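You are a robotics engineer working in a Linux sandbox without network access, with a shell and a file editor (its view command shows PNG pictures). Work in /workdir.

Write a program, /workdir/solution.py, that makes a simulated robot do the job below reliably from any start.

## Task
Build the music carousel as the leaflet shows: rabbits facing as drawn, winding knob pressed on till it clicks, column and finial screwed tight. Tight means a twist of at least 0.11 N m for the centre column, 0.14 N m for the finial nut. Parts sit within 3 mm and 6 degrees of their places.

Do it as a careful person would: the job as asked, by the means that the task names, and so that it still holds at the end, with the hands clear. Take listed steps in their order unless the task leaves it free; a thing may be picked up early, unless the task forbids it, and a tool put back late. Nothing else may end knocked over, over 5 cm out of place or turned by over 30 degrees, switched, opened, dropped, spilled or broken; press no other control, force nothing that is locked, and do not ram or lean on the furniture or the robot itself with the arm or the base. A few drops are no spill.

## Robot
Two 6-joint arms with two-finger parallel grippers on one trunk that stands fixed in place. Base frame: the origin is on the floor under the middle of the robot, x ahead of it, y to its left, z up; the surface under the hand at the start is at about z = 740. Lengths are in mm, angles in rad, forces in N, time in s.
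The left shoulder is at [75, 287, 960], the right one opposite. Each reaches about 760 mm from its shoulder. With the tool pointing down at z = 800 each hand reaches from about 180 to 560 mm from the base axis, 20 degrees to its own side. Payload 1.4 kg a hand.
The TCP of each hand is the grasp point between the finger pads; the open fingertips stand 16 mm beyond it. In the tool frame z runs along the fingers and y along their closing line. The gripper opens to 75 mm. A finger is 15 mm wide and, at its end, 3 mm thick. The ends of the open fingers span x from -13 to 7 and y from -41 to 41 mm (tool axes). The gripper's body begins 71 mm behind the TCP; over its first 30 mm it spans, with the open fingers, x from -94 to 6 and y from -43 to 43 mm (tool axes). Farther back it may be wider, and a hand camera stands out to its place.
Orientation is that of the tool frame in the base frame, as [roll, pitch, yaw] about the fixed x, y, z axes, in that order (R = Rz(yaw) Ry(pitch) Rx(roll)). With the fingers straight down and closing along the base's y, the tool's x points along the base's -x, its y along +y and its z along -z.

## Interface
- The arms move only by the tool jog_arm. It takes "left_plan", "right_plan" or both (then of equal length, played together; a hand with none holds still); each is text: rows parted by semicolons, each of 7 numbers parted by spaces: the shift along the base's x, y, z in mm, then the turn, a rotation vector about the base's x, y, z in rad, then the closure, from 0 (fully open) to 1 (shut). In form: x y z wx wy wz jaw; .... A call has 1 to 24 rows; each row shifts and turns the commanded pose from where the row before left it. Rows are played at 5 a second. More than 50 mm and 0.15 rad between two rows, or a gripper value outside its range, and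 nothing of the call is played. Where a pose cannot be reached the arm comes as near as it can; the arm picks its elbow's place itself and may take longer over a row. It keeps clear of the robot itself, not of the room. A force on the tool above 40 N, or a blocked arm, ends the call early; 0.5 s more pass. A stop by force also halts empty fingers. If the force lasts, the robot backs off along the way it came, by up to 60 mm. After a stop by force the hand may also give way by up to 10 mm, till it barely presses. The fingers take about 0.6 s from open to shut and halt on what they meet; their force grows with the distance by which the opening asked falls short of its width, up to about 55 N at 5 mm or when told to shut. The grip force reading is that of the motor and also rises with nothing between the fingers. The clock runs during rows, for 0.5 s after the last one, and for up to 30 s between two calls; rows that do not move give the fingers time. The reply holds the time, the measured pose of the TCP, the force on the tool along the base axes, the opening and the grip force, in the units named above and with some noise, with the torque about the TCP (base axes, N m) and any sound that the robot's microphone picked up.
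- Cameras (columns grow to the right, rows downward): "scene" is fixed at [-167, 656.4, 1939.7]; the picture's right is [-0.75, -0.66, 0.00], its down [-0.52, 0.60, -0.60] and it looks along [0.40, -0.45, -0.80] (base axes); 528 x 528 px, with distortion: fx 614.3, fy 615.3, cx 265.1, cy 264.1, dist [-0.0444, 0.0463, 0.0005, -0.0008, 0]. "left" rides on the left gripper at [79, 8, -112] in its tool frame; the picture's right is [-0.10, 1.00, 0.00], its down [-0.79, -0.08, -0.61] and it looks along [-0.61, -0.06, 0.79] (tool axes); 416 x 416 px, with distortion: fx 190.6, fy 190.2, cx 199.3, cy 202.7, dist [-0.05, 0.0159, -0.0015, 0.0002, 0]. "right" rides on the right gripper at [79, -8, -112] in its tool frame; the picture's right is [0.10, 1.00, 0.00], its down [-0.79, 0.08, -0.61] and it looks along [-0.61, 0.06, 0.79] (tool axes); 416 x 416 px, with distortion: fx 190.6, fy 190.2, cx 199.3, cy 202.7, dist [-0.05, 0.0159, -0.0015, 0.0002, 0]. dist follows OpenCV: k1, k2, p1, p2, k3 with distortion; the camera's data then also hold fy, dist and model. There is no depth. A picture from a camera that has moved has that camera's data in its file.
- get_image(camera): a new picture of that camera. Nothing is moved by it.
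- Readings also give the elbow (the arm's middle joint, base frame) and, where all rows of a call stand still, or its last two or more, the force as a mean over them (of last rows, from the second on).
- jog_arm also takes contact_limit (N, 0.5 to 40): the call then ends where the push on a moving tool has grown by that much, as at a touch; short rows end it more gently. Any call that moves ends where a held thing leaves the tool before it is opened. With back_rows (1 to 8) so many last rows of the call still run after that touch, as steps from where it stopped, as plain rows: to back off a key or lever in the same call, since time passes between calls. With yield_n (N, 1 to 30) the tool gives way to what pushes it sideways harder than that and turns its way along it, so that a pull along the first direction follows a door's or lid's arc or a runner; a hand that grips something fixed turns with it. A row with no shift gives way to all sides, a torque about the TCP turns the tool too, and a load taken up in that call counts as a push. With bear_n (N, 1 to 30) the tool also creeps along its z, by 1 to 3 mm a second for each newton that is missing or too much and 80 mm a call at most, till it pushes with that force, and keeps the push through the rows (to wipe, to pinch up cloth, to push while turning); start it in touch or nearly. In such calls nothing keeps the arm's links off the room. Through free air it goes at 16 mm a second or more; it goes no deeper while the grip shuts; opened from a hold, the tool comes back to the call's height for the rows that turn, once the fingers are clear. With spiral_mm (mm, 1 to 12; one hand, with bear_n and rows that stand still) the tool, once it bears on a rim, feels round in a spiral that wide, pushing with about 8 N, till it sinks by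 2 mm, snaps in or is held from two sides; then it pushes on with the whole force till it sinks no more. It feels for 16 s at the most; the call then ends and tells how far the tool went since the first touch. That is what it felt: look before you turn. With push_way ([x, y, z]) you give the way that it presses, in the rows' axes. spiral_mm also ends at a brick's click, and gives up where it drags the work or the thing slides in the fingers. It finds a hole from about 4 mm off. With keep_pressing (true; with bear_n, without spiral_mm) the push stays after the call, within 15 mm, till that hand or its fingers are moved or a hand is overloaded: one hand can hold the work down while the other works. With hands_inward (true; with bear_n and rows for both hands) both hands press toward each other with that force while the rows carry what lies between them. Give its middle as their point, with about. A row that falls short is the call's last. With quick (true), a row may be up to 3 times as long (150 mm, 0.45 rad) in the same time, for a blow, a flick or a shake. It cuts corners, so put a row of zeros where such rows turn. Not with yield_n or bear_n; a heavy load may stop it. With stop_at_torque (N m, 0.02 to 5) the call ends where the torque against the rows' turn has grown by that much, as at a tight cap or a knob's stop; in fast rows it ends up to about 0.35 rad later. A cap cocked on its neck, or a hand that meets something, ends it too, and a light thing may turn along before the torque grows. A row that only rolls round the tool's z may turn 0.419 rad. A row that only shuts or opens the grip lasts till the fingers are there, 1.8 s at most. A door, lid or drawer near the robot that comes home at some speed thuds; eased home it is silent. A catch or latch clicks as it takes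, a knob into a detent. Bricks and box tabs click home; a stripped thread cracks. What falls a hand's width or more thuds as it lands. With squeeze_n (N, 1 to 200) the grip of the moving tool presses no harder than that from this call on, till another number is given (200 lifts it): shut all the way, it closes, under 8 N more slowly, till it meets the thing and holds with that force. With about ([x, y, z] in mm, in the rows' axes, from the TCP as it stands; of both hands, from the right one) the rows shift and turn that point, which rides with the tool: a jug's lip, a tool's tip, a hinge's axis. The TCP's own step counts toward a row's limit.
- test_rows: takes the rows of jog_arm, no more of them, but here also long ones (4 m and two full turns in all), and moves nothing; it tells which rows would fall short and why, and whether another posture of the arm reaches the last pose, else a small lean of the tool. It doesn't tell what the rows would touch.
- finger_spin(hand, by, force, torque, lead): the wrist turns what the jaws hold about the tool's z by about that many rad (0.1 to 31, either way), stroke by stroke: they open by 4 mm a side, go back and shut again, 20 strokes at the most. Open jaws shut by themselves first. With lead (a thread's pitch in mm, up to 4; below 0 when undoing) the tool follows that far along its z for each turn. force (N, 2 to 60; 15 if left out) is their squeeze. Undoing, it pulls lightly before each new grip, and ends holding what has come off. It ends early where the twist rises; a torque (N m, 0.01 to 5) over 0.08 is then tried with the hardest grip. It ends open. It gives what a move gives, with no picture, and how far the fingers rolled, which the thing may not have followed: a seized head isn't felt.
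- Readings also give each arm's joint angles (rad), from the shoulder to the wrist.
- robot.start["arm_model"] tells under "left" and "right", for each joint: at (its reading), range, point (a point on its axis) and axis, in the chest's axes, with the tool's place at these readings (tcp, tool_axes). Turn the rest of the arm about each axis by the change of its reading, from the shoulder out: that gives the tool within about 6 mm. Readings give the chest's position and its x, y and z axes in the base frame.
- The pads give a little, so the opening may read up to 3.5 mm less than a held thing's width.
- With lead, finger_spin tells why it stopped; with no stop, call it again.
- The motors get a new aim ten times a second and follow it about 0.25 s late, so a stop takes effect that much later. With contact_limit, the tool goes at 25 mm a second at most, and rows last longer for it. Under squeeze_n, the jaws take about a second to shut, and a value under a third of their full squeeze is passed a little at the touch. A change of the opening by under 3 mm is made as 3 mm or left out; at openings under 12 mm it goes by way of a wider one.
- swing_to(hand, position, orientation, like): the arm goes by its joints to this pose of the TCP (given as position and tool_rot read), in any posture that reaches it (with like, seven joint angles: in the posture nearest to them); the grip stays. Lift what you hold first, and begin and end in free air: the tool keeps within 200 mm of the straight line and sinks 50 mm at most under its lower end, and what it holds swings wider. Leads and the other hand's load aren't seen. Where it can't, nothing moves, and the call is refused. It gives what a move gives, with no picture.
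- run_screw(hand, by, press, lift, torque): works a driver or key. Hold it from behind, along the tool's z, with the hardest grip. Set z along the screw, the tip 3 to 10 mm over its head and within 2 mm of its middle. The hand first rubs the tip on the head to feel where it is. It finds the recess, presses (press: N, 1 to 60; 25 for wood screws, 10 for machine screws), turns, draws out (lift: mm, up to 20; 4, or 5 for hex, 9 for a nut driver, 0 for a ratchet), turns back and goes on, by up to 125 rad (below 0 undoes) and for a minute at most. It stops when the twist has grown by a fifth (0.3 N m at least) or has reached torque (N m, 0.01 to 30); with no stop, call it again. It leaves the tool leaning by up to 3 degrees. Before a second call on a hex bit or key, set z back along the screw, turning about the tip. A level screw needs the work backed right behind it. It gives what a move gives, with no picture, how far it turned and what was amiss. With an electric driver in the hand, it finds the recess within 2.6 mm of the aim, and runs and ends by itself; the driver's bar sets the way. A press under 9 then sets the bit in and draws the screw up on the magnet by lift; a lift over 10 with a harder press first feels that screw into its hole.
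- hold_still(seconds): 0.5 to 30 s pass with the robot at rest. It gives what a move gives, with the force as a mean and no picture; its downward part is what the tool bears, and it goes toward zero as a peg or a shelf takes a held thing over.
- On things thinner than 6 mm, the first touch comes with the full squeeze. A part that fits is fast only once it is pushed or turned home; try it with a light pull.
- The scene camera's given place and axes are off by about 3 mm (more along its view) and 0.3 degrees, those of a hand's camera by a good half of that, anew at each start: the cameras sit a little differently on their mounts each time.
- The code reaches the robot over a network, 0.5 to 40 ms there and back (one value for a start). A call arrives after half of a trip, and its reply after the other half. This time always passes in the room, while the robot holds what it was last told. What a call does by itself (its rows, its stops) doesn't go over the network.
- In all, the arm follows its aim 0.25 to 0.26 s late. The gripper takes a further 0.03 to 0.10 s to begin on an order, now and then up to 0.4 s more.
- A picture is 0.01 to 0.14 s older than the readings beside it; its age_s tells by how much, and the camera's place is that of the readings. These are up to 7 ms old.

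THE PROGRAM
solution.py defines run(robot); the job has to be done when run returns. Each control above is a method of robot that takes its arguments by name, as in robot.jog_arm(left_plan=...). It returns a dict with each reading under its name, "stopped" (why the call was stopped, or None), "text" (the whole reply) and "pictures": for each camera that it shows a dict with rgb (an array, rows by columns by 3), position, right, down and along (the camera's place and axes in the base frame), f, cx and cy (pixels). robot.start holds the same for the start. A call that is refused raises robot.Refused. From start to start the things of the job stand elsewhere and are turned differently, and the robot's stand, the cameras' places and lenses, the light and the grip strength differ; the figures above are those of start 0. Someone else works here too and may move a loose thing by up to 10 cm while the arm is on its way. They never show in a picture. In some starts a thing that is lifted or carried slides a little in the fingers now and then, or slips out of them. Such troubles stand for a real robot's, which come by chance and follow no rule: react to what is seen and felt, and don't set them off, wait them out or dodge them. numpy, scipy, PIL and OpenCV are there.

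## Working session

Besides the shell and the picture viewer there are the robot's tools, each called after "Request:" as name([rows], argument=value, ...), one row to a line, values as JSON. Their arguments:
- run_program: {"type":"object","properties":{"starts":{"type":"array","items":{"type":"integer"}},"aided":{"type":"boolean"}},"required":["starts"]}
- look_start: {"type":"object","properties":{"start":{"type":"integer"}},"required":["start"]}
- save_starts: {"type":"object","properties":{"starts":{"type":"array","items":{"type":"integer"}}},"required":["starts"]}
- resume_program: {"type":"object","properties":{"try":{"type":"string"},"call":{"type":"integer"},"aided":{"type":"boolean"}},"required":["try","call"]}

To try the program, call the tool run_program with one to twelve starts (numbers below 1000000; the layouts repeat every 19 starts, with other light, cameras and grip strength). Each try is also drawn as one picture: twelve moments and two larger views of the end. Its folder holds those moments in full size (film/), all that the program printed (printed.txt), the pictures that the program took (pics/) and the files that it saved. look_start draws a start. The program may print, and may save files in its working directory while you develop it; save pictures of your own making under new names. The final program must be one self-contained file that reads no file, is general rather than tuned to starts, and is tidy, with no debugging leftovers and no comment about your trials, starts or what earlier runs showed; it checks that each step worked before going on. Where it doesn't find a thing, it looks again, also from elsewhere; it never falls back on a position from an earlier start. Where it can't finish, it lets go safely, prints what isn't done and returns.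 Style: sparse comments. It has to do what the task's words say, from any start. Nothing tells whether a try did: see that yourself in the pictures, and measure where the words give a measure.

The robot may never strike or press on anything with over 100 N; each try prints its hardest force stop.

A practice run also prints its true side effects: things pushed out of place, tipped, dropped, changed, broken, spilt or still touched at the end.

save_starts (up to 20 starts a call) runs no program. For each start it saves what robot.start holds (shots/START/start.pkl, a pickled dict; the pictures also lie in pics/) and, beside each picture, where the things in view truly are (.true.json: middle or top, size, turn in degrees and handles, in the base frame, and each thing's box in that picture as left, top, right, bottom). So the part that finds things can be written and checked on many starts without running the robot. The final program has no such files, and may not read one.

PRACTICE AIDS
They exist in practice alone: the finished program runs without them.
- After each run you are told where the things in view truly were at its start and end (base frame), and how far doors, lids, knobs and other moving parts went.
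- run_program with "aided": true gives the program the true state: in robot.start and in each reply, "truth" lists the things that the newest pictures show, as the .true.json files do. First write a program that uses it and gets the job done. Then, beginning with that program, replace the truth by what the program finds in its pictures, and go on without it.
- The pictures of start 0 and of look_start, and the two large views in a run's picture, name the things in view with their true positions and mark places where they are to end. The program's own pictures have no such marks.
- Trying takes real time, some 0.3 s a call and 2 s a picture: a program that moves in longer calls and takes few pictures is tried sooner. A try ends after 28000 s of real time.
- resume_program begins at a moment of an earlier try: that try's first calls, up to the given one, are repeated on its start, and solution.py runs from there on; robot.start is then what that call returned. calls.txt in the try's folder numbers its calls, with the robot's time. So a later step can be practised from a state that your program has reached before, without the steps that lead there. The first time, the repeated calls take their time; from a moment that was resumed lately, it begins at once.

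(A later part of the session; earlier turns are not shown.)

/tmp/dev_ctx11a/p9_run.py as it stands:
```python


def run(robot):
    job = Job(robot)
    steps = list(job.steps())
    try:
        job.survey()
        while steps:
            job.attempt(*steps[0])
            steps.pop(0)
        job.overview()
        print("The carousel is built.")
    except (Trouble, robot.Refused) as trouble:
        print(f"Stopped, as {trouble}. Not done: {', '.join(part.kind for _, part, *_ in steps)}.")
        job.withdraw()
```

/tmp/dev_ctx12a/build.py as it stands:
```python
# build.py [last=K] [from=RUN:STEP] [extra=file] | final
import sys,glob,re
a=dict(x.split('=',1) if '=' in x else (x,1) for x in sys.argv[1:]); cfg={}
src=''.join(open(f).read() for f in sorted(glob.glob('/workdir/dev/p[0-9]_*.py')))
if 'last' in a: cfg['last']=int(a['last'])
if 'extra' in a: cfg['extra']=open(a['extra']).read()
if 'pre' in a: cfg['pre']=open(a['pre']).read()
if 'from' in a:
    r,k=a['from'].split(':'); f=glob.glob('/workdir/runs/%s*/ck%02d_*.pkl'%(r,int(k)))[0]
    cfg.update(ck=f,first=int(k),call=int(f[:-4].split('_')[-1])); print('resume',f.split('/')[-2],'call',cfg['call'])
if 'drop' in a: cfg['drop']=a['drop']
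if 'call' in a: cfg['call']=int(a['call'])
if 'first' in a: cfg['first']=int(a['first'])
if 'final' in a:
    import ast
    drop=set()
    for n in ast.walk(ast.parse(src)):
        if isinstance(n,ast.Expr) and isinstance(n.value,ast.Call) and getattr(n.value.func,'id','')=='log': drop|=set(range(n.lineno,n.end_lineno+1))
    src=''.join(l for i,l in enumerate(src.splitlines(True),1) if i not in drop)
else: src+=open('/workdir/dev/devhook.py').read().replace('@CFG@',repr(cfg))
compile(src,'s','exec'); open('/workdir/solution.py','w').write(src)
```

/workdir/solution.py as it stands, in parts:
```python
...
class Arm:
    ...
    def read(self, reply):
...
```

Request:
run_program(starts=[133,136,144,125])

```text
start 133: the program ran to its end; ended at 320 s after 192 calls; force stops 0; side effects: none; picture: runs/034_start133/film.png
truly, at the start (base frame, mm): music box case middle [549.0, 12.0, 785.0], turned -64.0 degrees; clockwork movement middle [373.0, 220.0, 773.0], turned -82.0 degrees; small gear middle [368.0, 295.0, 752.0], turned -82.0 degrees; large gear middle [361.0, 380.0, 752.0], turned -82.0 degrees; carousel deck middle [514.0, 406.0, 756.0], turned -82.0 degrees; carousel turntable middle [595.0, -226.0, 754.0], turned -91.0 degrees; little tree middle [496.0, 242.0, 769.0], turned -82.0 degrees; little tree middle [565.0, 251.0, 769.0], turned -82.0 degrees; wooden rabbit middle [476.0, -194.0, 768.0], turned -91.0 degrees; brass pole middle [411.0, -193.0, 779.0], turned -91.0 degrees; wooden rabbit middle [475.0, -259.0, 768.0], turned -91.0 degrees; brass pole middle [410.0, -248.0, 779.0], turned -91.0 degrees; wooden rabbit middle [474.0, -324.0, 768.0], turned -91.0 degrees; brass pole middle [409.0, -303.0, 779.0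], turned -91.0 degrees; wooden rabbit middle [473.0, -389.0, 768.0], turned -91.0 degrees; brass pole middle [409.0, -358.0, 779.0], turned -91.0 degrees
truly, at the end (base frame, mm): music box case middle [358.0, -5.0, 785.0], turned -59.0 degrees; clockwork movement middle [304.0, 30.0, 777.0], turned -60.0 degrees; carousel deck middle [358.0, -6.0, 789.0], turned -59.0 degrees; carousel turntable middle [595.0, -226.0, 754.0], turned -91.0 degrees; little tree middle [336.0, 67.0, 814.0], turned -119.0 degrees; little tree middle [565.0, 251.0, 769.0], turned -82.0 degrees; wooden rabbit middle [476.0, -194.0, 768.0], turned -91.0 degrees; brass pole middle [411.0, -193.0, 779.0], turned -91.0 degrees; wooden rabbit middle [475.0, -259.0, 768.0], turned -91.0 degrees; brass pole middle [410.0, -248.0, 779.0], turned -91.0 degrees; wooden rabbit middle [474.0, -324.0, 768.0], turned -91.0 degrees; brass pole middle [409.0, -303.0, 779.0], turned -91.0 degrees; wooden rabbit middle [473.0, -389.0, 768.0], turned -91.0 degrees; brass pole middle [409.0, -358.0, 779.0], turned -91.0 degrees; striped canopy middle [593.0, -371.0, 762.0], turned -91.0 degrees; winding knob middle [345.0, 459.0, 754.0], turned -82.0 degrees

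start 136: the program ran to its end; ended at 233 s after 152 calls; force stops 0; side effects: none; picture: runs/034_start136/film.png
truly, at the start (base frame, mm): music box case middle [525.0, 40.0, 785.0], turned -94.0 degrees; clockwork movement middle [381.0, 210.0, 773.0], turned -83.0 degrees; small gear middle [377.0, 285.0, 752.0], turned -83.0 degrees; large gear middle [372.0, 370.0, 752.0], turned -83.0 degrees; carousel deck middle [525.0, 393.0, 756.0], turned -83.0 degrees; carousel turntable middle [590.0, -230.0, 754.0], turned -90.0 degrees; little tree middle [505.0, 230.0, 769.0], turned -83.0 degrees; little tree middle [574.0, 238.0, 769.0], turned -83.0 degrees; wooden rabbit middle [470.0, -200.0, 768.0], turned -90.0 degrees; brass pole middle [405.0, -200.0, 779.0], turned -90.0 degrees; wooden rabbit middle [470.0, -265.0, 768.0], turned -90.0 degrees; brass pole middle [405.0, -255.0, 779.0], turned -90.0 degrees; wooden rabbit middle [470.0, -330.0, 768.0], turned -90.0 degrees; brass pole middle [405.0, -310.0, 779.0], turned -90.0 degrees; wooden rabbit middle [470.0, -395.0, 768.0], turned -90.0 degrees; brass pole middle [405.0, -365.0, 779.0], turned -90.0 degrees
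truly, at the end (base frame, mm): music box case middle [355.0, -6.0, 785.0], turned -85.0 degrees; clockwork movement middle [322.0, 49.0, 777.0], turned -85.0 degrees; carousel deck middle [355.0, -5.0, 789.0], turned -85.0 degrees; carousel turntable middle [590.0, -230.0, 754.0], turned -90.0 degrees; little tree middle [365.0, 70.0, 814.0], turned -116.0 degrees; little tree middle [574.0, 238.0, 769.0], turned -83.0 degrees; wooden rabbit middle [470.0, -200.0, 768.0], turned -90.0 degrees; brass pole middle [405.0, -200.0, 779.0], turned -90.0 degrees; wooden rabbit middle [470.0, -265.0, 768.0], turned -90.0 degrees; brass pole middle [405.0, -255.0, 779.0], turned -90.0 degrees; wooden rabbit middle [470.0, -330.0, 768.0], turned -90.0 degrees; brass pole middle [405.0, -310.0, 779.0], turned -90.0 degrees; wooden rabbit middle [470.0, -395.0, 768.0], turned -90.0 degrees; brass pole middle [405.0, -365.0, 779.0], turned -90.0 degrees; striped canopy middle [590.0, -375.0, 762.0], turned -90.0 degrees; winding knob middle [357.0, 448.0, 754.0], turned -83.0 degrees

start 144: the program ran to its end; ended at 243 s after 165 calls; force stops 0; side effects: none; picture: runs/034_start144/film.png
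truly, at the start (base frame, mm): music box case middle [529.0, 20.0, 785.0], turned -87.0 degrees; clockwork movement middle [377.0, 226.0, 773.0], turned -99.0 degrees; small gear middle [394.0, 300.0, 752.0], turned -99.0 degrees; large gear middle [411.0, 383.0, 752.0], turned -99.0 degrees; carousel deck middle [565.0, 364.0, 756.0], turned -99.0 degrees; carousel turntable middle [589.0, -236.0, 754.0], turned -93.0 degrees; little tree middle [502.0, 212.0, 769.0], turned -99.0 degrees; little tree middle [571.0, 202.0, 769.0], turned -99.0 degrees; wooden rabbit middle [471.0, -199.0, 768.0], turned -93.0 degrees; brass pole middle [406.0, -196.0, 779.0], turned -93.0 degrees; wooden rabbit middle [467.0, -264.0, 768.0], turned -93.0 degrees; brass pole middle [403.0, -251.0, 779.0], turned -93.0 degrees; wooden rabbit middle [464.0, -329.0, 768.0], turned -93.0 degrees; brass pole middle [400.0, -306.0, 779.0], turned -93.0 degrees; wooden rabbit middle [461.0, -394.0, 768.0], turned -93.0 degrees; brass pole middle [397.0, -361.0, 779.0], turned -93.0 degrees
truly, at the end (base frame, mm): music box case middle [334.0, -9.0, 785.0], turned -81.0 degrees; clockwork movement middle [297.0, 44.0, 777.0], turned -80.0 degrees; carousel deck middle [334.0, -9.0, 789.0], turned -80.0 degrees; carousel turntable middle [589.0, -236.0, 754.0], turned -93.0 degrees; little tree middle [339.0, 66.0, 813.0], turned -111.0 degrees; little tree middle [571.0, 201.0, 769.0], turned -99.0 degrees; wooden rabbit middle [471.0, -199.0, 768.0], turned -93.0 degrees; brass pole middle [406.0, -196.0, 779.0], turned -93.0 degrees; wooden rabbit middle [467.0, -264.0, 768.0], turned -93.0 degrees; brass pole middle [403.0, -251.0, 779.0], turned -93.0 degrees; wooden rabbit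 middle [464.0, -329.0, 768.0], turned -93.0 degrees; brass pole middle [400.0, -306.0, 779.0], turned -93.0 degrees; wooden rabbit middle [461.0, -394.0, 768.0], turned -93.0 degrees; brass pole middle [397.0, -361.0, 779.0], turned -93.0 degrees; striped canopy middle [581.0, -381.0, 762.0], turned -93.0 degrees; winding knob middle [419.0, 463.0, 754.0], turned -99.0 degrees

start 125: the program ran to its end; ended at 232 s after 151 calls; force stops 0; side effects: none; picture: runs/034_start125/film.png
truly, at the start (base frame, mm): music box case middle [529.0, 20.0, 785.0], turned -87.0 degrees; clockwork movement middle [377.0, 226.0, 773.0], turned -99.0 degrees; small gear middle [393.0, 300.0, 752.0], turned -99.0 degrees; large gear middle [411.0, 383.0, 752.0], turned -99.0 degrees; carousel deck middle [565.0, 364.0, 756.0], turned -99.0 degrees; carousel turntable middle [589.0, -236.0, 754.0], turned -93.0 degrees; little tree middle [501.0, 212.0, 769.0], turned -99.0 degrees; little tree middle [571.0, 202.0, 769.0], turned -99.0 degrees; wooden rabbit middle [471.0, -199.0, 768.0], turned -93.0 degrees; brass pole middle [406.0, -196.0, 779.0], turned -93.0 degrees; wooden rabbit middle [467.0, -264.0, 768.0], turned -93.0 degrees; brass pole middle [403.0, -251.0, 779.0], turned -93.0 degrees; wooden rabbit middle [464.0, -329.0, 768.0], turned -93.0 degrees; brass pole middle [400.0, -306.0, 779.0], turned -93.0 degrees; wooden rabbit middle [461.0, -394.0, 768.0], turned -93.0 degrees; brass pole middle [397.0, -361.0, 779.0], turned -93.0 degrees
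truly, at the end (base frame, mm): music box case middle [339.0, -14.0, 785.0], turned -81.0 degrees; clockwork movement middle [302.0, 39.0, 776.0], turned -81.0 degrees; carousel deck middle [339.0, -14.0, 789.0], turned -81.0 degrees; carousel turntable middle [589.0, -236.0, 754.0], turned -93.0 degrees; little tree middle [345.0, 62.0, 814.0], turned -111.0 degrees; little tree middle [571.0, 202.0, 769.0], turned -99.0 degrees; wooden rabbit middle [471.0, -199.0, 768.0], turned -93.0 degrees; brass pole middle [406.0, -196.0, 779.0], turned -93.0 degrees; wooden rabbit middle [467.0, -264.0, 768.0], turned -93.0 degrees; brass pole middle [403.0, -251.0, 779.0], turned -93.0 degrees; wooden rabbit middle [464.0, -329.0, 768.0], turned -93.0 degrees; brass pole middle [400.0, -306.0, 779.0], turned -93.0 degrees; wooden rabbit middle [461.0, -394.0, 768.0], turned -93.0 degrees; brass pole middle [397.0, -361.0, 779.0], turned -93.0 degrees; striped canopy middle [582.0, -380.0, 762.0], turned -93.0 degrees; winding knob middle [418.0, 463.0, 754.0], turned -99.0 degrees
```

```bash
cd /workdir && for s in 133 136 144 125; do echo == $s; grep -E "step|TROUBLE|entered|jiggled|moved|poor|placed" runs/034_start$s/log.txt | cut -c1-110 | sed -n '/step 4/,$p'; grep -c jiggled runs/034_start$s/log.txt; done
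```

```text
== 133
[137 242s] ==== step 4 mount deck real 363
[157 275s] entered [ 0.25 -0.17 41.17] level 50
[163 283s] placed deck [ 0.01 -0.39 -0.01 -0.25  0.07 -0.05] 0.88 387.91 -0.34
[163 283s] ==== step 5 mount tree real 439
[187 315s] entered [ 0.33 -0.19 -0.35] level 8
[192 320s] placed tree [ 0.02 -0.06 -0.52  0.57  0.23 -0.  ] 0.67 22.45 0.68
0
== 136
[97 154s] ==== step 4 mount deck real 238
[123 191s] entered [ 0.15 -0.55 41.47] level 50
[129 199s] placed deck [-0.24 -0.25  0.22 -0.19  0.31  0.03] 0.84 441.96 -0.3
[129 199s] ==== step 5 mount tree real 323
[145 224s] entered [-1.34  1.2   1.91] level 8
[152 233s] placed tree [-0.19  0.11 -1.19  0.37 -0.25 -0.02] 0.46 19.37 0.85
0
== 144
[114 169s] ==== step 4 mount deck real 263
[137 204s] entered [ 0.8  -0.45 42.54] level 50
[143 213s] placed deck [ 0.25  0.42 -0.47 -0.14  0.14  0.38] 0.92 409.01 -0.25
[143 213s] ==== step 5 mount tree real 340
[160 238s] entered [-0.6   1.03  1.62] level 8
[165 243s] placed tree [ 0.04 -0.15  0.17 -0.42  0.11 -0.  ] 0.6 25.44 0.75
0
== 125
[101 158s] ==== step 4 mount deck real 258
[123 192s] entered [-0.29 -0.59 39.22] level 50
[129 201s] placed deck [-0.02  0.41 -0.6  -0.08  0.11  0.4 ] 0.91 421.28 -0.22
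[129 201s] ==== step 5 mount tree real 339
[146 227s] entered [ 0.08 -0.1  -0.43] level 8
[151 232s] placed tree [ 0.01 -0.17  0.06 -0.5  -0.05  0.  ] 0.65 26.18 0.76
0
```

```bash
cd /workdir && python dev/build.py final && cp solution.py /tmp/final_a.py && python - <<'E'
import ast,re,collections
src=open('/tmp/final_a.py').read(); L=src.splitlines(); print(len(L),len(src))
for i,l in enumerate(L,1):
    if len(l)>120 or l.rstrip()!=l: print('LONG',i,len(l),l[:60])
t=ast.parse(src)
names=collections.Counter(n.id for n in ast.walk(t) if isinstance(n,ast.Name) and isinstance(n.ctx,ast.Load)); attrs=collections.Counter(n.attr for n in ast.walk(t) if isinstance(n,ast.Attribute) and isinstance(n.ctx,ast.Load))
for n in ast.walk(t):
    if isinstance(n,(ast.FunctionDef,ast.ClassDef)) and not names[n.name] and not attrs[n.name] and not n.name.startswith('__'): print('unused def',n.name)
    if isinstance(n,(ast.Import,ast.ImportFrom)):
        for a in n.names:
            if not names[(a.asname or a.name).split('.')[0]]: print('unused import',a.name)
    if isinstance(n,ast.Attribute) and isinstance(n.ctx,ast.Store) and not attrs[n.attr]: print('unused attr',n.attr)
    if isinstance(n,ast.FunctionDef):
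        st={x.id for x in ast.walk(n) if isinstance(x,ast.Name) and isinstance(x.ctx,ast.Store)}|{a.arg for a in n.args.args}; ld={x.id for x in ast.walk(n) if isinstance(x,ast.Name) and isinstance(x.ctx,ast.Load)}
        u=st-ld-{'_','self'}
        if u: print('unused in',n.name,u)
for n in t.body:
    if isinstance(n,ast.Assign):
        for x in ast.walk(n.targets[0]):
            if isinstance(x,ast.Name) and not names[x.id]: print('unused global',x.id)
print(re.findall(r'\n\n\n\n+',src).__len__(), 'log' in names)
E
cat dev/p0_head.py dev/p6_find.py
```

```text
1968 96559
unused def run
unused in recheck {'was'}
unused in draw_case {'case'}
unused in carry {'hold'}
unused in tighten {'count'}
unused attr __dict__
unused attr step
unused global UNKNOWN
2 False
"""Builds the music carousel of the leaflet, guided by models fitted to the pictures."""
from collections import namedtuple
from copy import copy
from functools import cached_property, lru_cache
from itertools import product

import cv2
import numpy as np
from scipy.linalg import block_diag
from scipy.spatial import ConvexHull
from scipy.spatial.transform import Rotation

TABLE = 740.0
PLATFORM = (155.0, 905.0)  # the front and the top of the robot's own body
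DEG = np.pi / 180


# ---------------------------------------------------------------- poses

def rot(v):
    return cv2.Rodrigues(np.array(v, float))[0]


def rotvec(R):
    return Rotation.from_matrix(R).as_rotvec()


def pose(R, p):
    T = np.eye(4)
    T[:3, :3], T[:3, 3] = R, p
    return T


def at(x=0.0, y=0.0, z=0.0, yaw=0.0):
    return pose(rot([0, 0, yaw]), [x, y, z])


def inv(T):
    return pose(T[:3, :3].T, -T[:3, :3].T @ T[:3, 3])


def apply(T, P):
    return np.asarray(P, float) @ T[:3, :3].T + T[:3, 3]


def yaw_of(T):
    return np.arctan2(T[1, 0] - T[0, 1], T[0, 0] + T[1, 1])


def lean(T):
    return np.arccos(np.clip(T[2, 2], -1, 1))


def lies(T):
    return lean(T) > 50 * DEG


def above(T, height):
    return at(z=height) @ T


def upright(T):
    return at(*T[:3, 3], yaw_of(T))


def flat(R):
    """R, tipped till the axis that is nearest to the vertical is vertical."""
    k = np.abs(R[2]).argmax()
    return rot(np.cross(R[:, k], [0, 0, np.sign(R[2, k])])) @ R


def wrap(a, period=2 * np.pi):
    return (a + period / 2) % period - period / 2


def nudged(T, d):
    """T shifted by d[:3] and turned by d[3:] about its own origin, in the outer axes."""
    return pose(rot(d[3:]) @ T[:3, :3], T[:3, 3] + d[:3])


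def gap(A, B):
    """The nudge that takes B to A."""
    return np.r_[A[:3, 3] - B[:3, 3], rotvec(A[:3, :3] @ B[:3, :3].T)]


def norm(v):
    return float(np.linalg.norm(v))


def unit(v):
    return v / np.maximum(np.linalg.norm(v, axis=-1, keepdims=True), 1e-9)




# ---------------------------------------------------------------- finding things

CELL = 4.0
GRID = np.stack(np.meshgrid(np.arange(100, 860, CELL), np.arange(-1050, 1050, CELL), indexing="ij"), -1)

# How a part may come to lean or lie when it has fallen.
TIPS = dict.fromkeys(("movement", "tree", "knob", "column", "pole", "finial"), [(0.4, 0), (np.pi / 2, 0)])
TIPS.update(dict.fromkeys(("large gear", "small gear", "turntable", "canopy"), [(0.3, 0), (0.2, 0.2)]))
TIPS["deck"] = [(0.26, 0), (-0.26, 0), (0, 0.22), (0, -0.22)]
TIPS["rabbit"] = [(0.4, 0), (1.65, 0), (-1.65, 0), (0, 1.8), (0, -1.8)]


def tints(rgb):
    """Log red and log blue against green, and log brightness."""
    c = np.log(np.asarray(rgb, np.float32) + 6)
    return np.stack([c[..., 0] - c[..., 1], c[..., 2] - c[..., 1], c.mean(-1)], -1)


def materials(t):
    """How much each pixel looks like the table, a tray, the deck and the case."""
    kinds = ((PINE, (0.07, 0.1, 0.5)), (BLUE, (0.1, 0.13, 0.7)), (GREEN, (0.15, 0.2, 0.6)),
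             (np.multiply(WALNUT, 0.8), (0.13, 0.2, 0.5)))
    return [np.exp(-0.5 * (((t - tints(c)) / width) ** 2).sum(-1) ** 2 / 4).astype(np.float32) for c, width in kinds]


def table_map(view, camera, height):
    """The materials that a picture shows over the grid, at a height above the table."""
    P = apply(inv(camera), np.dstack([GRID, np.full(GRID.shape[:2], TABLE + height)]))
    uv = view.project(P)
    shown = view.inside(uv, 1) & (P[..., 2] > 0.6 * np.hypot(P[..., 0], P[..., 1]))
    t = tints(sample(view.rgb, uv))
    wood = shown & (GRID[..., 0] > 210) & (t[..., 0] - t[..., 1] > 0.33) & (t[..., 2] > np.median(t[shown, 2]) - 0.3)
    if wood.sum() < 200:
        return np.zeros((4, *shown.shape), np.float32)
    return np.array(materials(t - np.median(t[wood], 0) + tints(PINE))) * shown


def table_ends(cameras):
    """How far to each side the table is seen to reach. Beyond that there may be a wall."""
    shown = np.max([table_map(view, camera, 0).sum(0) for view, camera in cameras], 0)
    near = (GRID[:, 0, 0] > 220) & (GRID[:, 0, 0] < 560)
    ys = np.r_[0, GRID[0, :, 1][(shown[near] > 0.8).mean(0) > 0.3]]
    return {"left": ys.max(), "right": -ys.min()}


def locate(family, cameras):
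    """The pose at which the case or a tray, with its load, best fits the pictures."""
    items = [(t.shape, at(z=TABLE) @ inv(family[0].pose()) @ t.pose()) for t in family]
    kinds = [t.kind for t in family]
    height, half = (8, 60) if kinds[0] != "case" else (45 if "deck" in kinds else 20, 34)
    maps = np.mean([table_map(view, camera, height) for view, camera in cameras], 0)
    u = np.arange(-half, half + 1) * CELL
    X, Y = np.meshgrid(u, u, indexing="ij")
    rays = unit(np.c_[X.ravel(), Y.ravel(), np.full(X.size, -5000.0)])
    _, colour, who = trace(items, at(z=TABLE + 5000), rays)
    body = (who >= 0).reshape(X.shape).astype(np.uint8)
    near = cv2.dilate(body, np.ones((9, 9))) > 0
    drawn = np.array(materials(tints(colour).reshape(*X.shape, 3))) * near
    stencils = (2 * drawn - drawn.sum(0)).astype(np.float32)
    best = (-np.inf, None)
    for yaw in np.arange(-140, -39, 3.0):
        turn = cv2.getRotationMatrix2D((half, half), yaw, 1)
        fit = sum(cv2.matchTemplate(m, cv2.warpAffine(s, turn, X.shape), cv2.TM_CCORR) for m, s in zip(maps, stencils))
        i, j = np.unravel_index(fit.argmax(), fit.shape)
        if fit[i, j] > best[0]:
            best = fit[i, j], at(*GRID[i + half, j + half], TABLE, yaw * DEG)
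    return best[1]


class Comparison:
    """A hand camera's picture held against how the known things would look without one of them."""
    WIDTH = np.array([0.14, 0.2, 0.5])
    SHADOW = np.array([0.6, 0.57, 0.53])

    def __init__(self, view, arm, part):
        self.view, self.camera, self.kind, self.shape = view, arm.camera.pose(), part.kind, part.shape
        self.eye, *self.screens = (Thing(t.kind, None, t.pose(), t.shape) for t in (arm.camera, *arm.gripper))
        things = [thing for thing in arm.world.things if thing is not part] + self.screens
        self.uv = np.stack(np.meshgrid(*(np.arange(1, n - 1, 1.5) for n in view.size)), -1)
        self.rays = view.rays(self.uv.reshape(-1, 2))
        self.far, self.behind, who = trace([(t.shape, t.pose()) for t in things], self.camera, self.rays)
        self.hits = apply(self.camera, self.rays * self.far[:, None])
        on_table = (self.hits[:, 0] > 205) & ((self.hits[:, 0] < 660) | (who >= 0))
        plain = np.array([t.kind not in ("canopy", "finger", "palm") for t in things] + [True])[who]
        self.valid = (self.far < 500) & on_table & plain
        rgb = sample(view.rgb, self.uv).reshape(-1, 3) + 1
        self.glare = rgb[:, :2].min(1) > 240
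        if self.valid.any():
            rgb *= np.median((self.behind / rgb)[self.valid], 0)
        for k in np.nonzero(np.bincount(who[self.valid] + 1) > 800)[0] - 1:
            self.behind[who == k] *= np.median((rgb / self.behind)[self.valid & (who == k)], 0)
        self.tints = tints(rgb)
        self.unlike = self.distance(self.behind)

    def distance(self, colour, pixels=slice(None)):
        """How unlike a colour the pixels are, whether that is lit or lies in a shadow."""
        lit, dark = (np.linalg.norm((self.tints[pixels] - tints(colour * light)) / self.WIDTH, axis=1)
                     for light in (1, self.SHADOW))
        return np.minimum(lit, dark + 0.2)

    def evidence(self, T):
        """From -1 to 1 for each pixel that the part would cover at T: whether it looks like the part."""
        middle, radius = self.shape.ball
        o = apply(inv(self.camera) @ T, middle)
        i = np.nonzero(o @ o - (self.rays @ o) ** 2 < radius ** 2)[0]
        far, colour, who = trace([(self.shape, T)], self.camera, self.rays[i])
        shown = (who == 0) & (far < self.far[i]) & ~self.glare[i]
        i, colour = i[shown], colour[shown]
        like = np.minimum(self.distance(colour, i), self.distance(0.75 * colour + 0.25 * self.behind[i], i))
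        return np.clip(np.minimum(self.unlike[i], 3) - like, -1, self.valid[i])

    def presence(self, T):
        evidence = self.evidence(T)
        return evidence.mean() if len(evidence) > 8 else 0.0

    def mask(self):
        """The pixels that have one of the part's colours and that nothing known explains."""
        colours = {tuple(c[6:]) for c in self.shape.cones} | {tuple(c) for _, c in self.shape.hulls}
        like = np.min([self.distance(share * 0.85 * np.array(c) + (1 - share) * self.behind)
                       for c in colours for share in (1, 0.75)], 0)
        behind = self.behind.reshape(*self.uv.shape[:2], 3)
        unlike = np.min([self.distance(np.roll(behind, (i, j), (0, 1)).reshape(-1, 3))
                         for i in (-1, 0, 1) for j in (-1, 0, 1)], 0)
        mask = self.valid & (like < 2) & (unlike > like + 0.5)
        return cv2.morphologyEx(mask.reshape(behind.shape[:2]).astype(np.uint8), cv2.MORPH_OPEN, np.ones((2, 2)))

    def patches(self):
        """For each patch of the mask: the ray to it, the height behind it and its area."""
        count, labels = cv2.connectedComponents(cv2.dilate(self.mask(), np.ones((3, 3))))
        for k in range(1, count):
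            i = np.nonzero(labels.ravel() == k)[0]
            area = ((1.5 * self.far[i] / self.view.f[0]) ** 2 * self.rays[i, 2] ** 3).sum()
            yield self.camera[:3, :3] @ unit(self.rays[i].mean(0)), np.percentile(self.hits[i, 2], 40), area

    def resting(self, ray, floor, heading, tip):
        """The poses, with the part tipped over by a turn, in which it best explains a patch."""
        eye, (middle, radius) = self.camera[:3, 3], self.shape.ball
        guesses = []
        for yaw in np.arange(0, 360, 15) * DEG:
            R = rot([0, 0, heading + yaw]) @ rot([*tip, 0])
            centre = eye + ray * (floor - ((self.shape.outline - middle) @ R[2]).min() - eye[2]) / ray[2]
            T = pose(R, centre - R @ middle)
            guesses.append((self.evidence(T).sum() if yaw or any(tip) else np.inf, T))
        ways = np.diag([radius, radius, 0, 0, 0, 1])[[0, 1, 5]]
        return [polished([self], T, middle, ways, (0.3, 0.15, 0.15, 0.07, 0.04))
                for _, T in sorted(guesses, key=lambda g: -g[0])[:2 if 0 < norm(tip) < 1 else 3]]

    def guesses(self, places):
        """Where the picture may show the part, the likeliest first: near one of the places, or on a patch."""
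        ways = np.diag([15, 15, 0, 1, 1, 0])[[0, 1, 3, 4]]
        found = [polished([self], T, np.zeros(3), ways, (0.15, 0.1, 0.05, 0.03)) for T in places]
        for ray, floor, _ in sorted(self.patches(), key=lambda patch: -patch[2])[:3]:
            for tip in [(0, 0)] + TIPS[self.kind]:
                found += self.resting(ray, floor, yaw_of(places[0]), tip)
        return sorted((T for T in found if merit([self], T) > 8 and self.presence(T) > 0.25),
                      key=lambda T: -merit([self], T))


def merit(comparisons, T):
    return sum(comparison.evidence(T).sum() for comparison in comparisons)


def polished(comparisons, T, pivot, ways, steps):
    """T, nudged about a pivot along the ways for as long as that fits the pictures better."""
    best = merit(comparisons, T)
    for step, way in product(steps, ways):
        centre = at(*apply(T, pivot))
        for sign in (-1, 1):
            U = centre @ nudged(at(), sign * step * way) @ inv(centre) @ T
            if (fit := merit(comparisons, U)) > best:
                best, T = fit, U
                break
    return T


def alike(A, B, middle, within):
    """Whether two poses put a part in about the same place, pointing the same way."""
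    return norm(apply(A, middle) - apply(B, middle)) < within and norm(gap(A, B)[3:]) < within / 20


def identify(world, part, comparisons, guesses):
    """Of the guesses, the pose that fits several pictures best, or None if the pictures don't bear it out."""
    (middle, radius), tried, results = part.shape.ball, [], []
    for T in sorted(guesses, key=lambda T: -merit(comparisons, T)):
        if any(alike(T, U, middle, 10) for U in tried) or sum(lies(U) == lies(T) for U in tried) > 2 + 3 * lies(T):
            continue
        tried.append(T)
        T = polished(comparisons, T, middle, np.diag([radius, radius, radius, 1, 1, 1]), (0.15, 0.1, 0.1, 0.05, 0.05))
        for width in (1, 0.5):
            world.rest(part, T, width * spread(2.5, 2.5, 4, 5))
            fits = []
            for c in comparisons:
                world.observe(c.view, c.eye, [part], c.screens)
                fits.append((part.shown, part.seen))
            T = part.pose()
        scores = [min(seen, 0.7) + c.presence(T) for c, (shown, seen) in zip(comparisons, fits) if shown > 4]
        worth = merit(comparisons, T) + sum(3 * shown * (seen - 0.4) for shown, seen in fits)
        log("  guess", apply(T, middle).round(), round(lean(T) / DEG), round(yaw_of(T) / DEG), merit(comparisons, T), worth, np.array(scores), np.array(fits)[:, 1])
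        sunk = apply(T, part.shape.outline)[:, 2].min() < TABLE - 5
        if len(scores) > 1 and sorted(scores)[-2] > 0.5 and np.mean(scores) > 0.58 and not sunk:
            results.append((worth * (1 if lies(T) else 1.1 + 0.08 * np.cos(gap(T, guesses[0])[5])), T))
    return max(results, key=lambda result: result[0], default=(0, None))[1]


class Imprint:
    """How a held part looks from the hand's camera, which stays the same unless the part slides."""
    SLIDES = np.r_[0, np.arange(-5, 14.1, 0.5)]

    def __init__(self, view, camera, things, part):
        corners = np.clip(view.project(apply(inv(camera) @ part.pose(), part.shape.outline)), 8, view.size - 8)
        uv = np.stack(np.meshgrid(*map(np.arange, np.floor(corners.min(0)), corners.max(0) + 1)), -1)
        rays = view.rays(uv.reshape(-1, 2))
        far, _, who = trace([(t.shape, t.pose()) for t in things], camera, rays)
        inner = cv2.erode((who == things.index(part)).reshape(uv.shape[:2]).astype(np.uint8), np.ones((3, 3)))
        self.points = (rays * far[:, None])[inner.ravel() > 0]
        self.marks = self.texture(view, self.points)

    @staticmethod
    def texture(view, points):
        t = tints(view.rgb)
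        t -= cv2.GaussianBlur(t, (1, 0), 0, sigmaY=2.5)
        return np.tanh(sample(t, view.project(points)) / (0.07, 0.125, 0.225))

    def slide(self, view, way):
        """How far the part has slid along a way, in the camera's axes, since the last picture."""
        found = self.texture(view, self.points + self.SLIDES[:, None, None] * way)
        sizes = np.sqrt((found ** 2).sum((1, 2)) * (self.marks ** 2).sum()) + 1e-6
        misfit = 1.03 - (found * self.marks).sum((1, 2)) / sizes
        slide = self.SLIDES[misfit.argmin()]
        if abs(slide) < 1.5 or misfit[0] < 1.4 * misfit.min():
            return 0.0
        self.points = self.points + slide * way
        return slide
```

```bash
cd /workdir && cat dev/build.py && cat dev/devhook.py && wc -l dev/p*.py && ls runs | tail -5
```

```text
# build.py [last=K] [from=RUN:STEP] [extra=file] | final
import sys,glob,re
a=dict(x.split('=',1) if '=' in x else (x,1) for x in sys.argv[1:]); cfg={}
src=''.join(open(f).read() for f in sorted(glob.glob('/workdir/dev/p[0-9]_*.py')))
if 'last' in a: cfg['last']=int(a['last'])
if 'extra' in a: cfg['extra']=open(a['extra']).read()
if 'pre' in a: cfg['pre']=open(a['pre']).read()
if 'from' in a:
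    r,k=a['from'].split(':'); f=glob.glob('/workdir/runs/%s*/ck%02d_*.pkl'%(r,int(k)))[0]
    cfg.update(ck=f,first=int(k),call=int(f[:-4].split('_')[-1])); print('resume',f.split('/')[-2],'call',cfg['call'])
if 'drop' in a: cfg['drop']=a['drop']
if 'call' in a: cfg['call']=int(a['call'])
if 'first' in a: cfg['first']=int(a['first'])
if 'final' in a:
    import ast
    drop=set()
    for n in ast.walk(ast.parse(src)):
        if isinstance(n,ast.Expr) and isinstance(n.value,ast.Call) and getattr(n.value.func,'id','')=='log': drop|=set(range(n.lineno,n.end_lineno+1))
    src=''.join(l for i,l in enumerate(src.splitlines(True),1) if i not in drop)
else: src+=open('/workdir/dev/devhook.py').read().replace('@CFG@',repr(cfg))
compile(src,'s','exec'); open('/workdir/solution.py','w').write(src)


# ================= dev only
import pickle, time, sys, os, traceback
np.set_printoptions(precision=2, suppress=True, linewidth=220)
CFG = @CFG@
class Rec:
    def __init__(s, r):
        s.r, s.start, s.n, s.f, s.t0, s.t = r, r.start, CFG.get('call', 0), open('calls.pkl', 'wb'), time.time(), 0
        s.Refused = r.Refused
        pickle.dump((0, 'start', {}, r.start, None), s.f)
    def __getattr__(s, name):
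        if name.startswith('__'): raise AttributeError(name)
        def call(**kw):
            if name == 'jog_arm' and CFG.get('drop') and JOB:
                for a in JOB[0].arms:
                    key, p = a.hand + '_plan', a.held
                    if key in kw and p and p.kind != 'case' and DROP.get(id(p), 0) is not None and (CFG['drop'] == 'all' or p.kind.split()[-1] in CFG['drop']):
                        rows = kw[key].split(';'); k = DROP.setdefault(id(p), int(RNG.integers(4, 13)))
                        DROP[id(p)] -= len(rows)
                        if k < len(rows):
                            DROP[id(p)] = None; log('DROPPING', p.kind, 'row', k, 'of', len(rows), p.pose()[:3, 3])
                            rows[k:] = [r.rsplit(' ', 1)[0] + ' %.3f' % (1 - (a.width + 12) / 75) for r in rows[k:]]
                            rest, rows = rows[k + 4:], rows[:k + 4]
                            call(**dict(kw, **{key: ';'.join(rows)}))
                            if len(rows) - k < 4: call(**{key: ';'.join(['0 0 0 0 0 0 %.3f' % (1 - (a.width + 12) / 75)] * 3)})
                            rep = call(**{key: ';'.join(['0 0 %d 0 0 0 %.3f' % (8, 1 - (a.width + 12) / 75)] * 5 + ['0 0 0 0 0 0 1'] * 5)})
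                            return dict(rep, stopped='the held thing left the tool')
            s.n += 1
            rep = getattr(s.r, name)(**kw)
            s.t = rep.get('time_s', s.t)
            slim = dict(rep)
            if slim.get('pictures'):
                slim['pictures'] = {k: dict(p, rgb=cv2.imencode('.png', np.asarray(p['rgb'], np.uint8))[1]) for k, p in rep['pictures'].items()}
            cmd = {a.hand: (a.command, a.lead) for a in JOB[0].arms} if JOB else None
            pickle.dump((s.n, name, kw, slim, cmd), s.f); s.f.flush()
            odd = [l for l in rep['text'].split('\n') if l and not l.startswith(('left_', 'right_', 'chest', 'time_s')) and 'joints allow' not in l and 'head pan' not in l]
            if name != 'get_image' and (rep.get('stopped') or odd): log('>>', name, rep.get('stopped'), odd)
            return rep
        return call
DROP, RNG = {}, np.random.default_rng()
JOB, REC, LOGF = [], [], open('log.txt', 'w')
def log(*a):
    print('[%d %.0fs]' % (REC[0].n, REC[0].t), *[round(float(x), 2) if isinstance(x, (float, np.floating)) else x for x in a], flush=True, file=LOGF)
def state():
    j = JOB[0]
    return dict(things=[(t.kind, t.pose(), t.seen, t.shown) for t in j.world.things],
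                arms={a.hand: dict(q=a.q, errors=a.errors, play=a.play, cam=a.camera.pose(), tool=a.pose(), mount=a.camera.local, opening=a.opening, held=j.world.things.index(a.held) if a.held else None) for a in j.arms})
_observe = World.observe
OBS = []
def _obs(self, view, camera, wanted, screens=()):
    before = camera.pose(); t0 = time.time()
    r = _observe(self, view, camera, wanted, screens)
    if JOB:
        if not OBS: OBS.append(open('obs.pkl', 'wb'))
        pickle.dump((REC[0].n, getattr(camera.parent, 'hand', 'scene'), before, camera.pose(), state(), time.time() - t0), OBS[0]); OBS[0].flush()
    return r
World.observe = _obs
_recheck = World.recheck
def _rech(self, view, camera, *a):
    r = _recheck(self, view, camera, *a)
    pickle.dump((REC[0].n, getattr(camera.parent, 'hand', 'scene'), camera.pose(), camera.pose(), state(), 0), OBS[0]); OBS[0].flush()
    return r
World.recheck = _rech
class Pk(pickle.Pickler):
    def persistent_id(s, o):
        if isinstance(o, Rec): return 'rec'
        if isinstance(o, type) and o.__name__ in ('Job', 'Arm', 'World', 'Thing', 'Shape', 'View', 'Imprint'): return o.__name__
        for k, v in SHAPES.items():
            if o is v: return 'shape:' + k
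class Un(pickle.Unpickler):
    def persistent_load(s, p): return REC[0] if p == 'rec' else SHAPES[p[6:]] if p.startswith('shape:') else globals()[p]
def checkpoint(k):
    with open('ck%02d_%d.pkl' % (k, REC[0].n), 'wb') as f: Pk(f).dump(JOB[0])
def run(robot):
    REC.append(Rec(robot))
    try:
        if 'ck' in CFG:
            job = Un(open(CFG['ck'], 'rb')).load(); JOB.append(job)
            for a in job.arms: a.width = getattr(a, 'width', 0)
            job.origins = getattr(job, 'origins', {}); job.shunned = []
        else:
            job = Job(REC[0]); JOB.append(job); job.survey()
        if CFG.get('pre'): exec(CFG['pre'], dict(globals(), job=job))
        for k, (step, *args) in enumerate(job.steps()):
            if k < CFG.get('first', 0): continue
            if k > CFG.get('last', 99): break
            checkpoint(k); log('==== step', k, step.__name__, getattr(args[0], 'kind', '') if args else '', 'real %.0f' % (time.time() - REC[0].t0))
            if k == 18:
                for s in job.attempt(job.undone, job.case): log('REDO', s[1].kind); print('redo', s[1].kind); job.attempt(*s)
            try: job.attempt(step, *args)
            except Trouble as t:
                if not (CFG.get('drop') and args[0].kind in ('tree', 'knob', 'rabbit', 'pole')): raise
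                log('GIVEN UP', t); print('given up', t); checkpoint(50 + k)
                for a in job.arms: job.back_off(a)
        checkpoint(k + (k <= CFG.get('last', 99)))
        if k == 19: job.overview()
        if CFG.get('extra'): exec(CFG['extra'], dict(globals(), job=job)); checkpoint(99)
    except Exception:
        print(traceback.format_exc().splitlines()[-1][:90]); log(traceback.format_exc())
        if JOB:
            checkpoint(98)
            for c in ('scene', 'left', 'right'): REC[0].get_image(camera=c)
    log('end real %.0f' % (time.time() - REC[0].t0))
    93 dev/p0_head.py
   127 dev/p1_shape.py
   118 dev/p2_parts.py
   136 dev/p3_view.py
    73 dev/p4_kin.py
   194 dev/p5_world.py
   235 dev/p6_find.py
   186 dev/p7_arm.py
   822 dev/p8_job.py
    17 dev/p9_run.py
    18 dev/pi.py
    26 dev/pl.py
    58 dev/pm.py
  2103 total
033_start149
034_start125
034_start133
034_start136
034_start144
```

```bash
cd /workdir && cat dev/p0_head.py dev/p9_run.py && grep -n "UNKNOWN\|\bwas\b\|\.step\b\|count" dev/p*.py | head -40
```

```text
"""Builds the music carousel of the leaflet, guided by models fitted to the pictures."""
from collections import namedtuple
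from copy import copy
from functools import cached_property, lru_cache
from itertools import product

import cv2
import numpy as np
from scipy.linalg import block_diag
from scipy.spatial import ConvexHull
from scipy.spatial.transform import Rotation

TABLE = 740.0
PLATFORM = (155.0, 905.0)  # the front and the top of the robot's own body
DEG = np.pi / 180


# ---------------------------------------------------------------- poses

def rot(v):
    return cv2.Rodrigues(np.array(v, float))[0]


def rotvec(R):
    return Rotation.from_matrix(R).as_rotvec()


def pose(R, p):
    T = np.eye(4)
    T[:3, :3], T[:3, 3] = R, p
    return T


def at(x=0.0, y=0.0, z=0.0, yaw=0.0):
    return pose(rot([0, 0, yaw]), [x, y, z])


def inv(T):
    return pose(T[:3, :3].T, -T[:3, :3].T @ T[:3, 3])


def apply(T, P):
    return np.asarray(P, float) @ T[:3, :3].T + T[:3, 3]


def yaw_of(T):
    return np.arctan2(T[1, 0] - T[0, 1], T[0, 0] + T[1, 1])


def lean(T):
    return np.arccos(np.clip(T[2, 2], -1, 1))


def lies(T):
    return lean(T) > 50 * DEG


def above(T, height):
    return at(z=height) @ T


def upright(T):
    return at(*T[:3, 3], yaw_of(T))


def flat(R):
    """R, tipped till the axis that is nearest to the vertical is vertical."""
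    k = np.abs(R[2]).argmax()
    return rot(np.cross(R[:, k], [0, 0, np.sign(R[2, k])])) @ R


def wrap(a, period=2 * np.pi):
    return (a + period / 2) % period - period / 2


def nudged(T, d):
    """T shifted by d[:3] and turned by d[3:] about its own origin, in the outer axes."""
    return pose(rot(d[3:]) @ T[:3, :3], T[:3, 3] + d[:3])


def gap(A, B):
    """The nudge that takes B to A."""
    return np.r_[A[:3, 3] - B[:3, 3], rotvec(A[:3, :3] @ B[:3, :3].T)]


def norm(v):
    return float(np.linalg.norm(v))


def unit(v):
    return v / np.maximum(np.linalg.norm(v, axis=-1, keepdims=True), 1e-9)




def run(robot):
    job = Job(robot)
    steps, inspected = list(job.steps()), False
    try:
        job.survey()
        while steps:
            if steps[0][1].kind == "canopy" and not inspected:
                steps, inspected = job.attempt(job.undone, job.case) + steps, True
            job.attempt(*steps[0])
            steps.pop(0)
        job.overview()
        print("The carousel is built.")
    except (Trouble, robot.Refused) as trouble:
        print(f"Stopped, as {trouble}. Not done: {', '.join(part.kind for _, part, *_ in steps)}.")
        job.withdraw()
dev/p3_view.py:4:UNKNOWN = -2
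dev/p3_view.py:104:        self.item, self.index, self.step = A[keep, 0].astype(int), A[keep, 1].astype(int), A[keep, 2]
dev/p5_world.py:102:        share = e.trust / np.sqrt(20 + np.bincount(e.item, e.trust)[e.item])
dev/p5_world.py:106:        count = min(8, (sizes > 0.8).sum())
dev/p5_world.py:107:        if count == 0 or sizes[0] < 1.5:
dev/p5_world.py:109:        sizes, ways = sizes[:count], ways[:count]
dev/p5_world.py:111:        Z = self.random.normal(size=(int(min(6000, 100 * np.prod(1 + sizes[:3] / 2))), count)) * 1.3
dev/p5_world.py:118:                           + self.random.normal(size=(25 * len(best), count)) * np.minimum(pixels / sizes, 0.7)])
dev/p5_world.py:138:            counted = weight * belief[e.item] / (1 + np.bincount(e.item, weight)[e.item] / 60) / 0.5 ** 2
dev/p5_world.py:141:                w = counted / (1 + (miss / (0.3 * reach)) ** 2)
dev/p5_world.py:148:            shown = np.bincount(e.item, e.trust, len(things))
dev/p5_world.py:149:            seen = np.bincount(e.item, weight * (np.abs(miss) < 1.1), len(things)) / (shown + 1e-6)
dev/p5_world.py:174:        saved, (expected, before), was = self.save(), self.matched(body), body.local
dev/p5_world.py:179:        log("  moved" if better else "  stays", body.kind, before, seen, shown, gap(body.local, was) * [1, 1, 1, 57, 57, 57])
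dev/p6_find.py:92:        for k in np.nonzero(np.bincount(who[self.valid] + 1) > 800)[0] - 1:
dev/p6_find.py:131:        count, labels = cv2.connectedComponents(cv2.dilate(self.mask(), np.ones((3, 3))))
dev/p6_find.py:132:        for k in range(1, count):
dev/p7_arm.py:142:            raise Trouble(f"the {self.hand} arm was stopped: {cause}")
dev/p7_arm.py:156:        count = int(max(norm(d[:3]), norm(d[3:]) * 250) / pace) + 1
dev/p7_arm.py:158:        return [(self.solve(nudged(start, d * u), point), load * u) for u in np.arange(1, count + 1) / count]
dev/p7_arm.py:163:        count = int(max(norm(d[:3]) / 28, np.abs(b - a).max() / 0.085, norm(d[3:]) / 0.085)) + 2
dev/p7_arm.py:164:        return [(a + (b - a) * u, np.zeros(6)) for u in (1 - np.cos(np.pi * np.arange(1, count + 1) / count)) / 2]
dev/p8_job.py:144:            count = int(norm(start[:3, 3] - T[:3, 3]) / 20 + np.abs(a - b).max() / 0.3) + 2
dev/p8_job.py:146:                   for u in np.linspace(0, 1, count)):
dev/p8_job.py:315:                raise Trouble(f"the {part.kind} isn't where it was")
dev/p8_job.py:570:        for count in range(20):
dev/p8_job.py:573:            log("stroke", count, arm.opening, part.local[:3, 3], part.seen)
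dev/p8_job.py:676:            raise Trouble(f"the {part.kind} hasn't stayed where it was put")
dev/p8_job.py:701:        """Views the place of the first guess from three sides, and tells whether the part was found there."""
dev/p8_job.py:702:        was, (middle, radius), comparisons = part.pose(), part.shape.ball, []
dev/p8_job.py:715:            self.world.put(part, None, was, np.zeros(6))
dev/p8_job.py:721:        """Looks for a part: where it was last and where it came from, then farther and farther off."""
```

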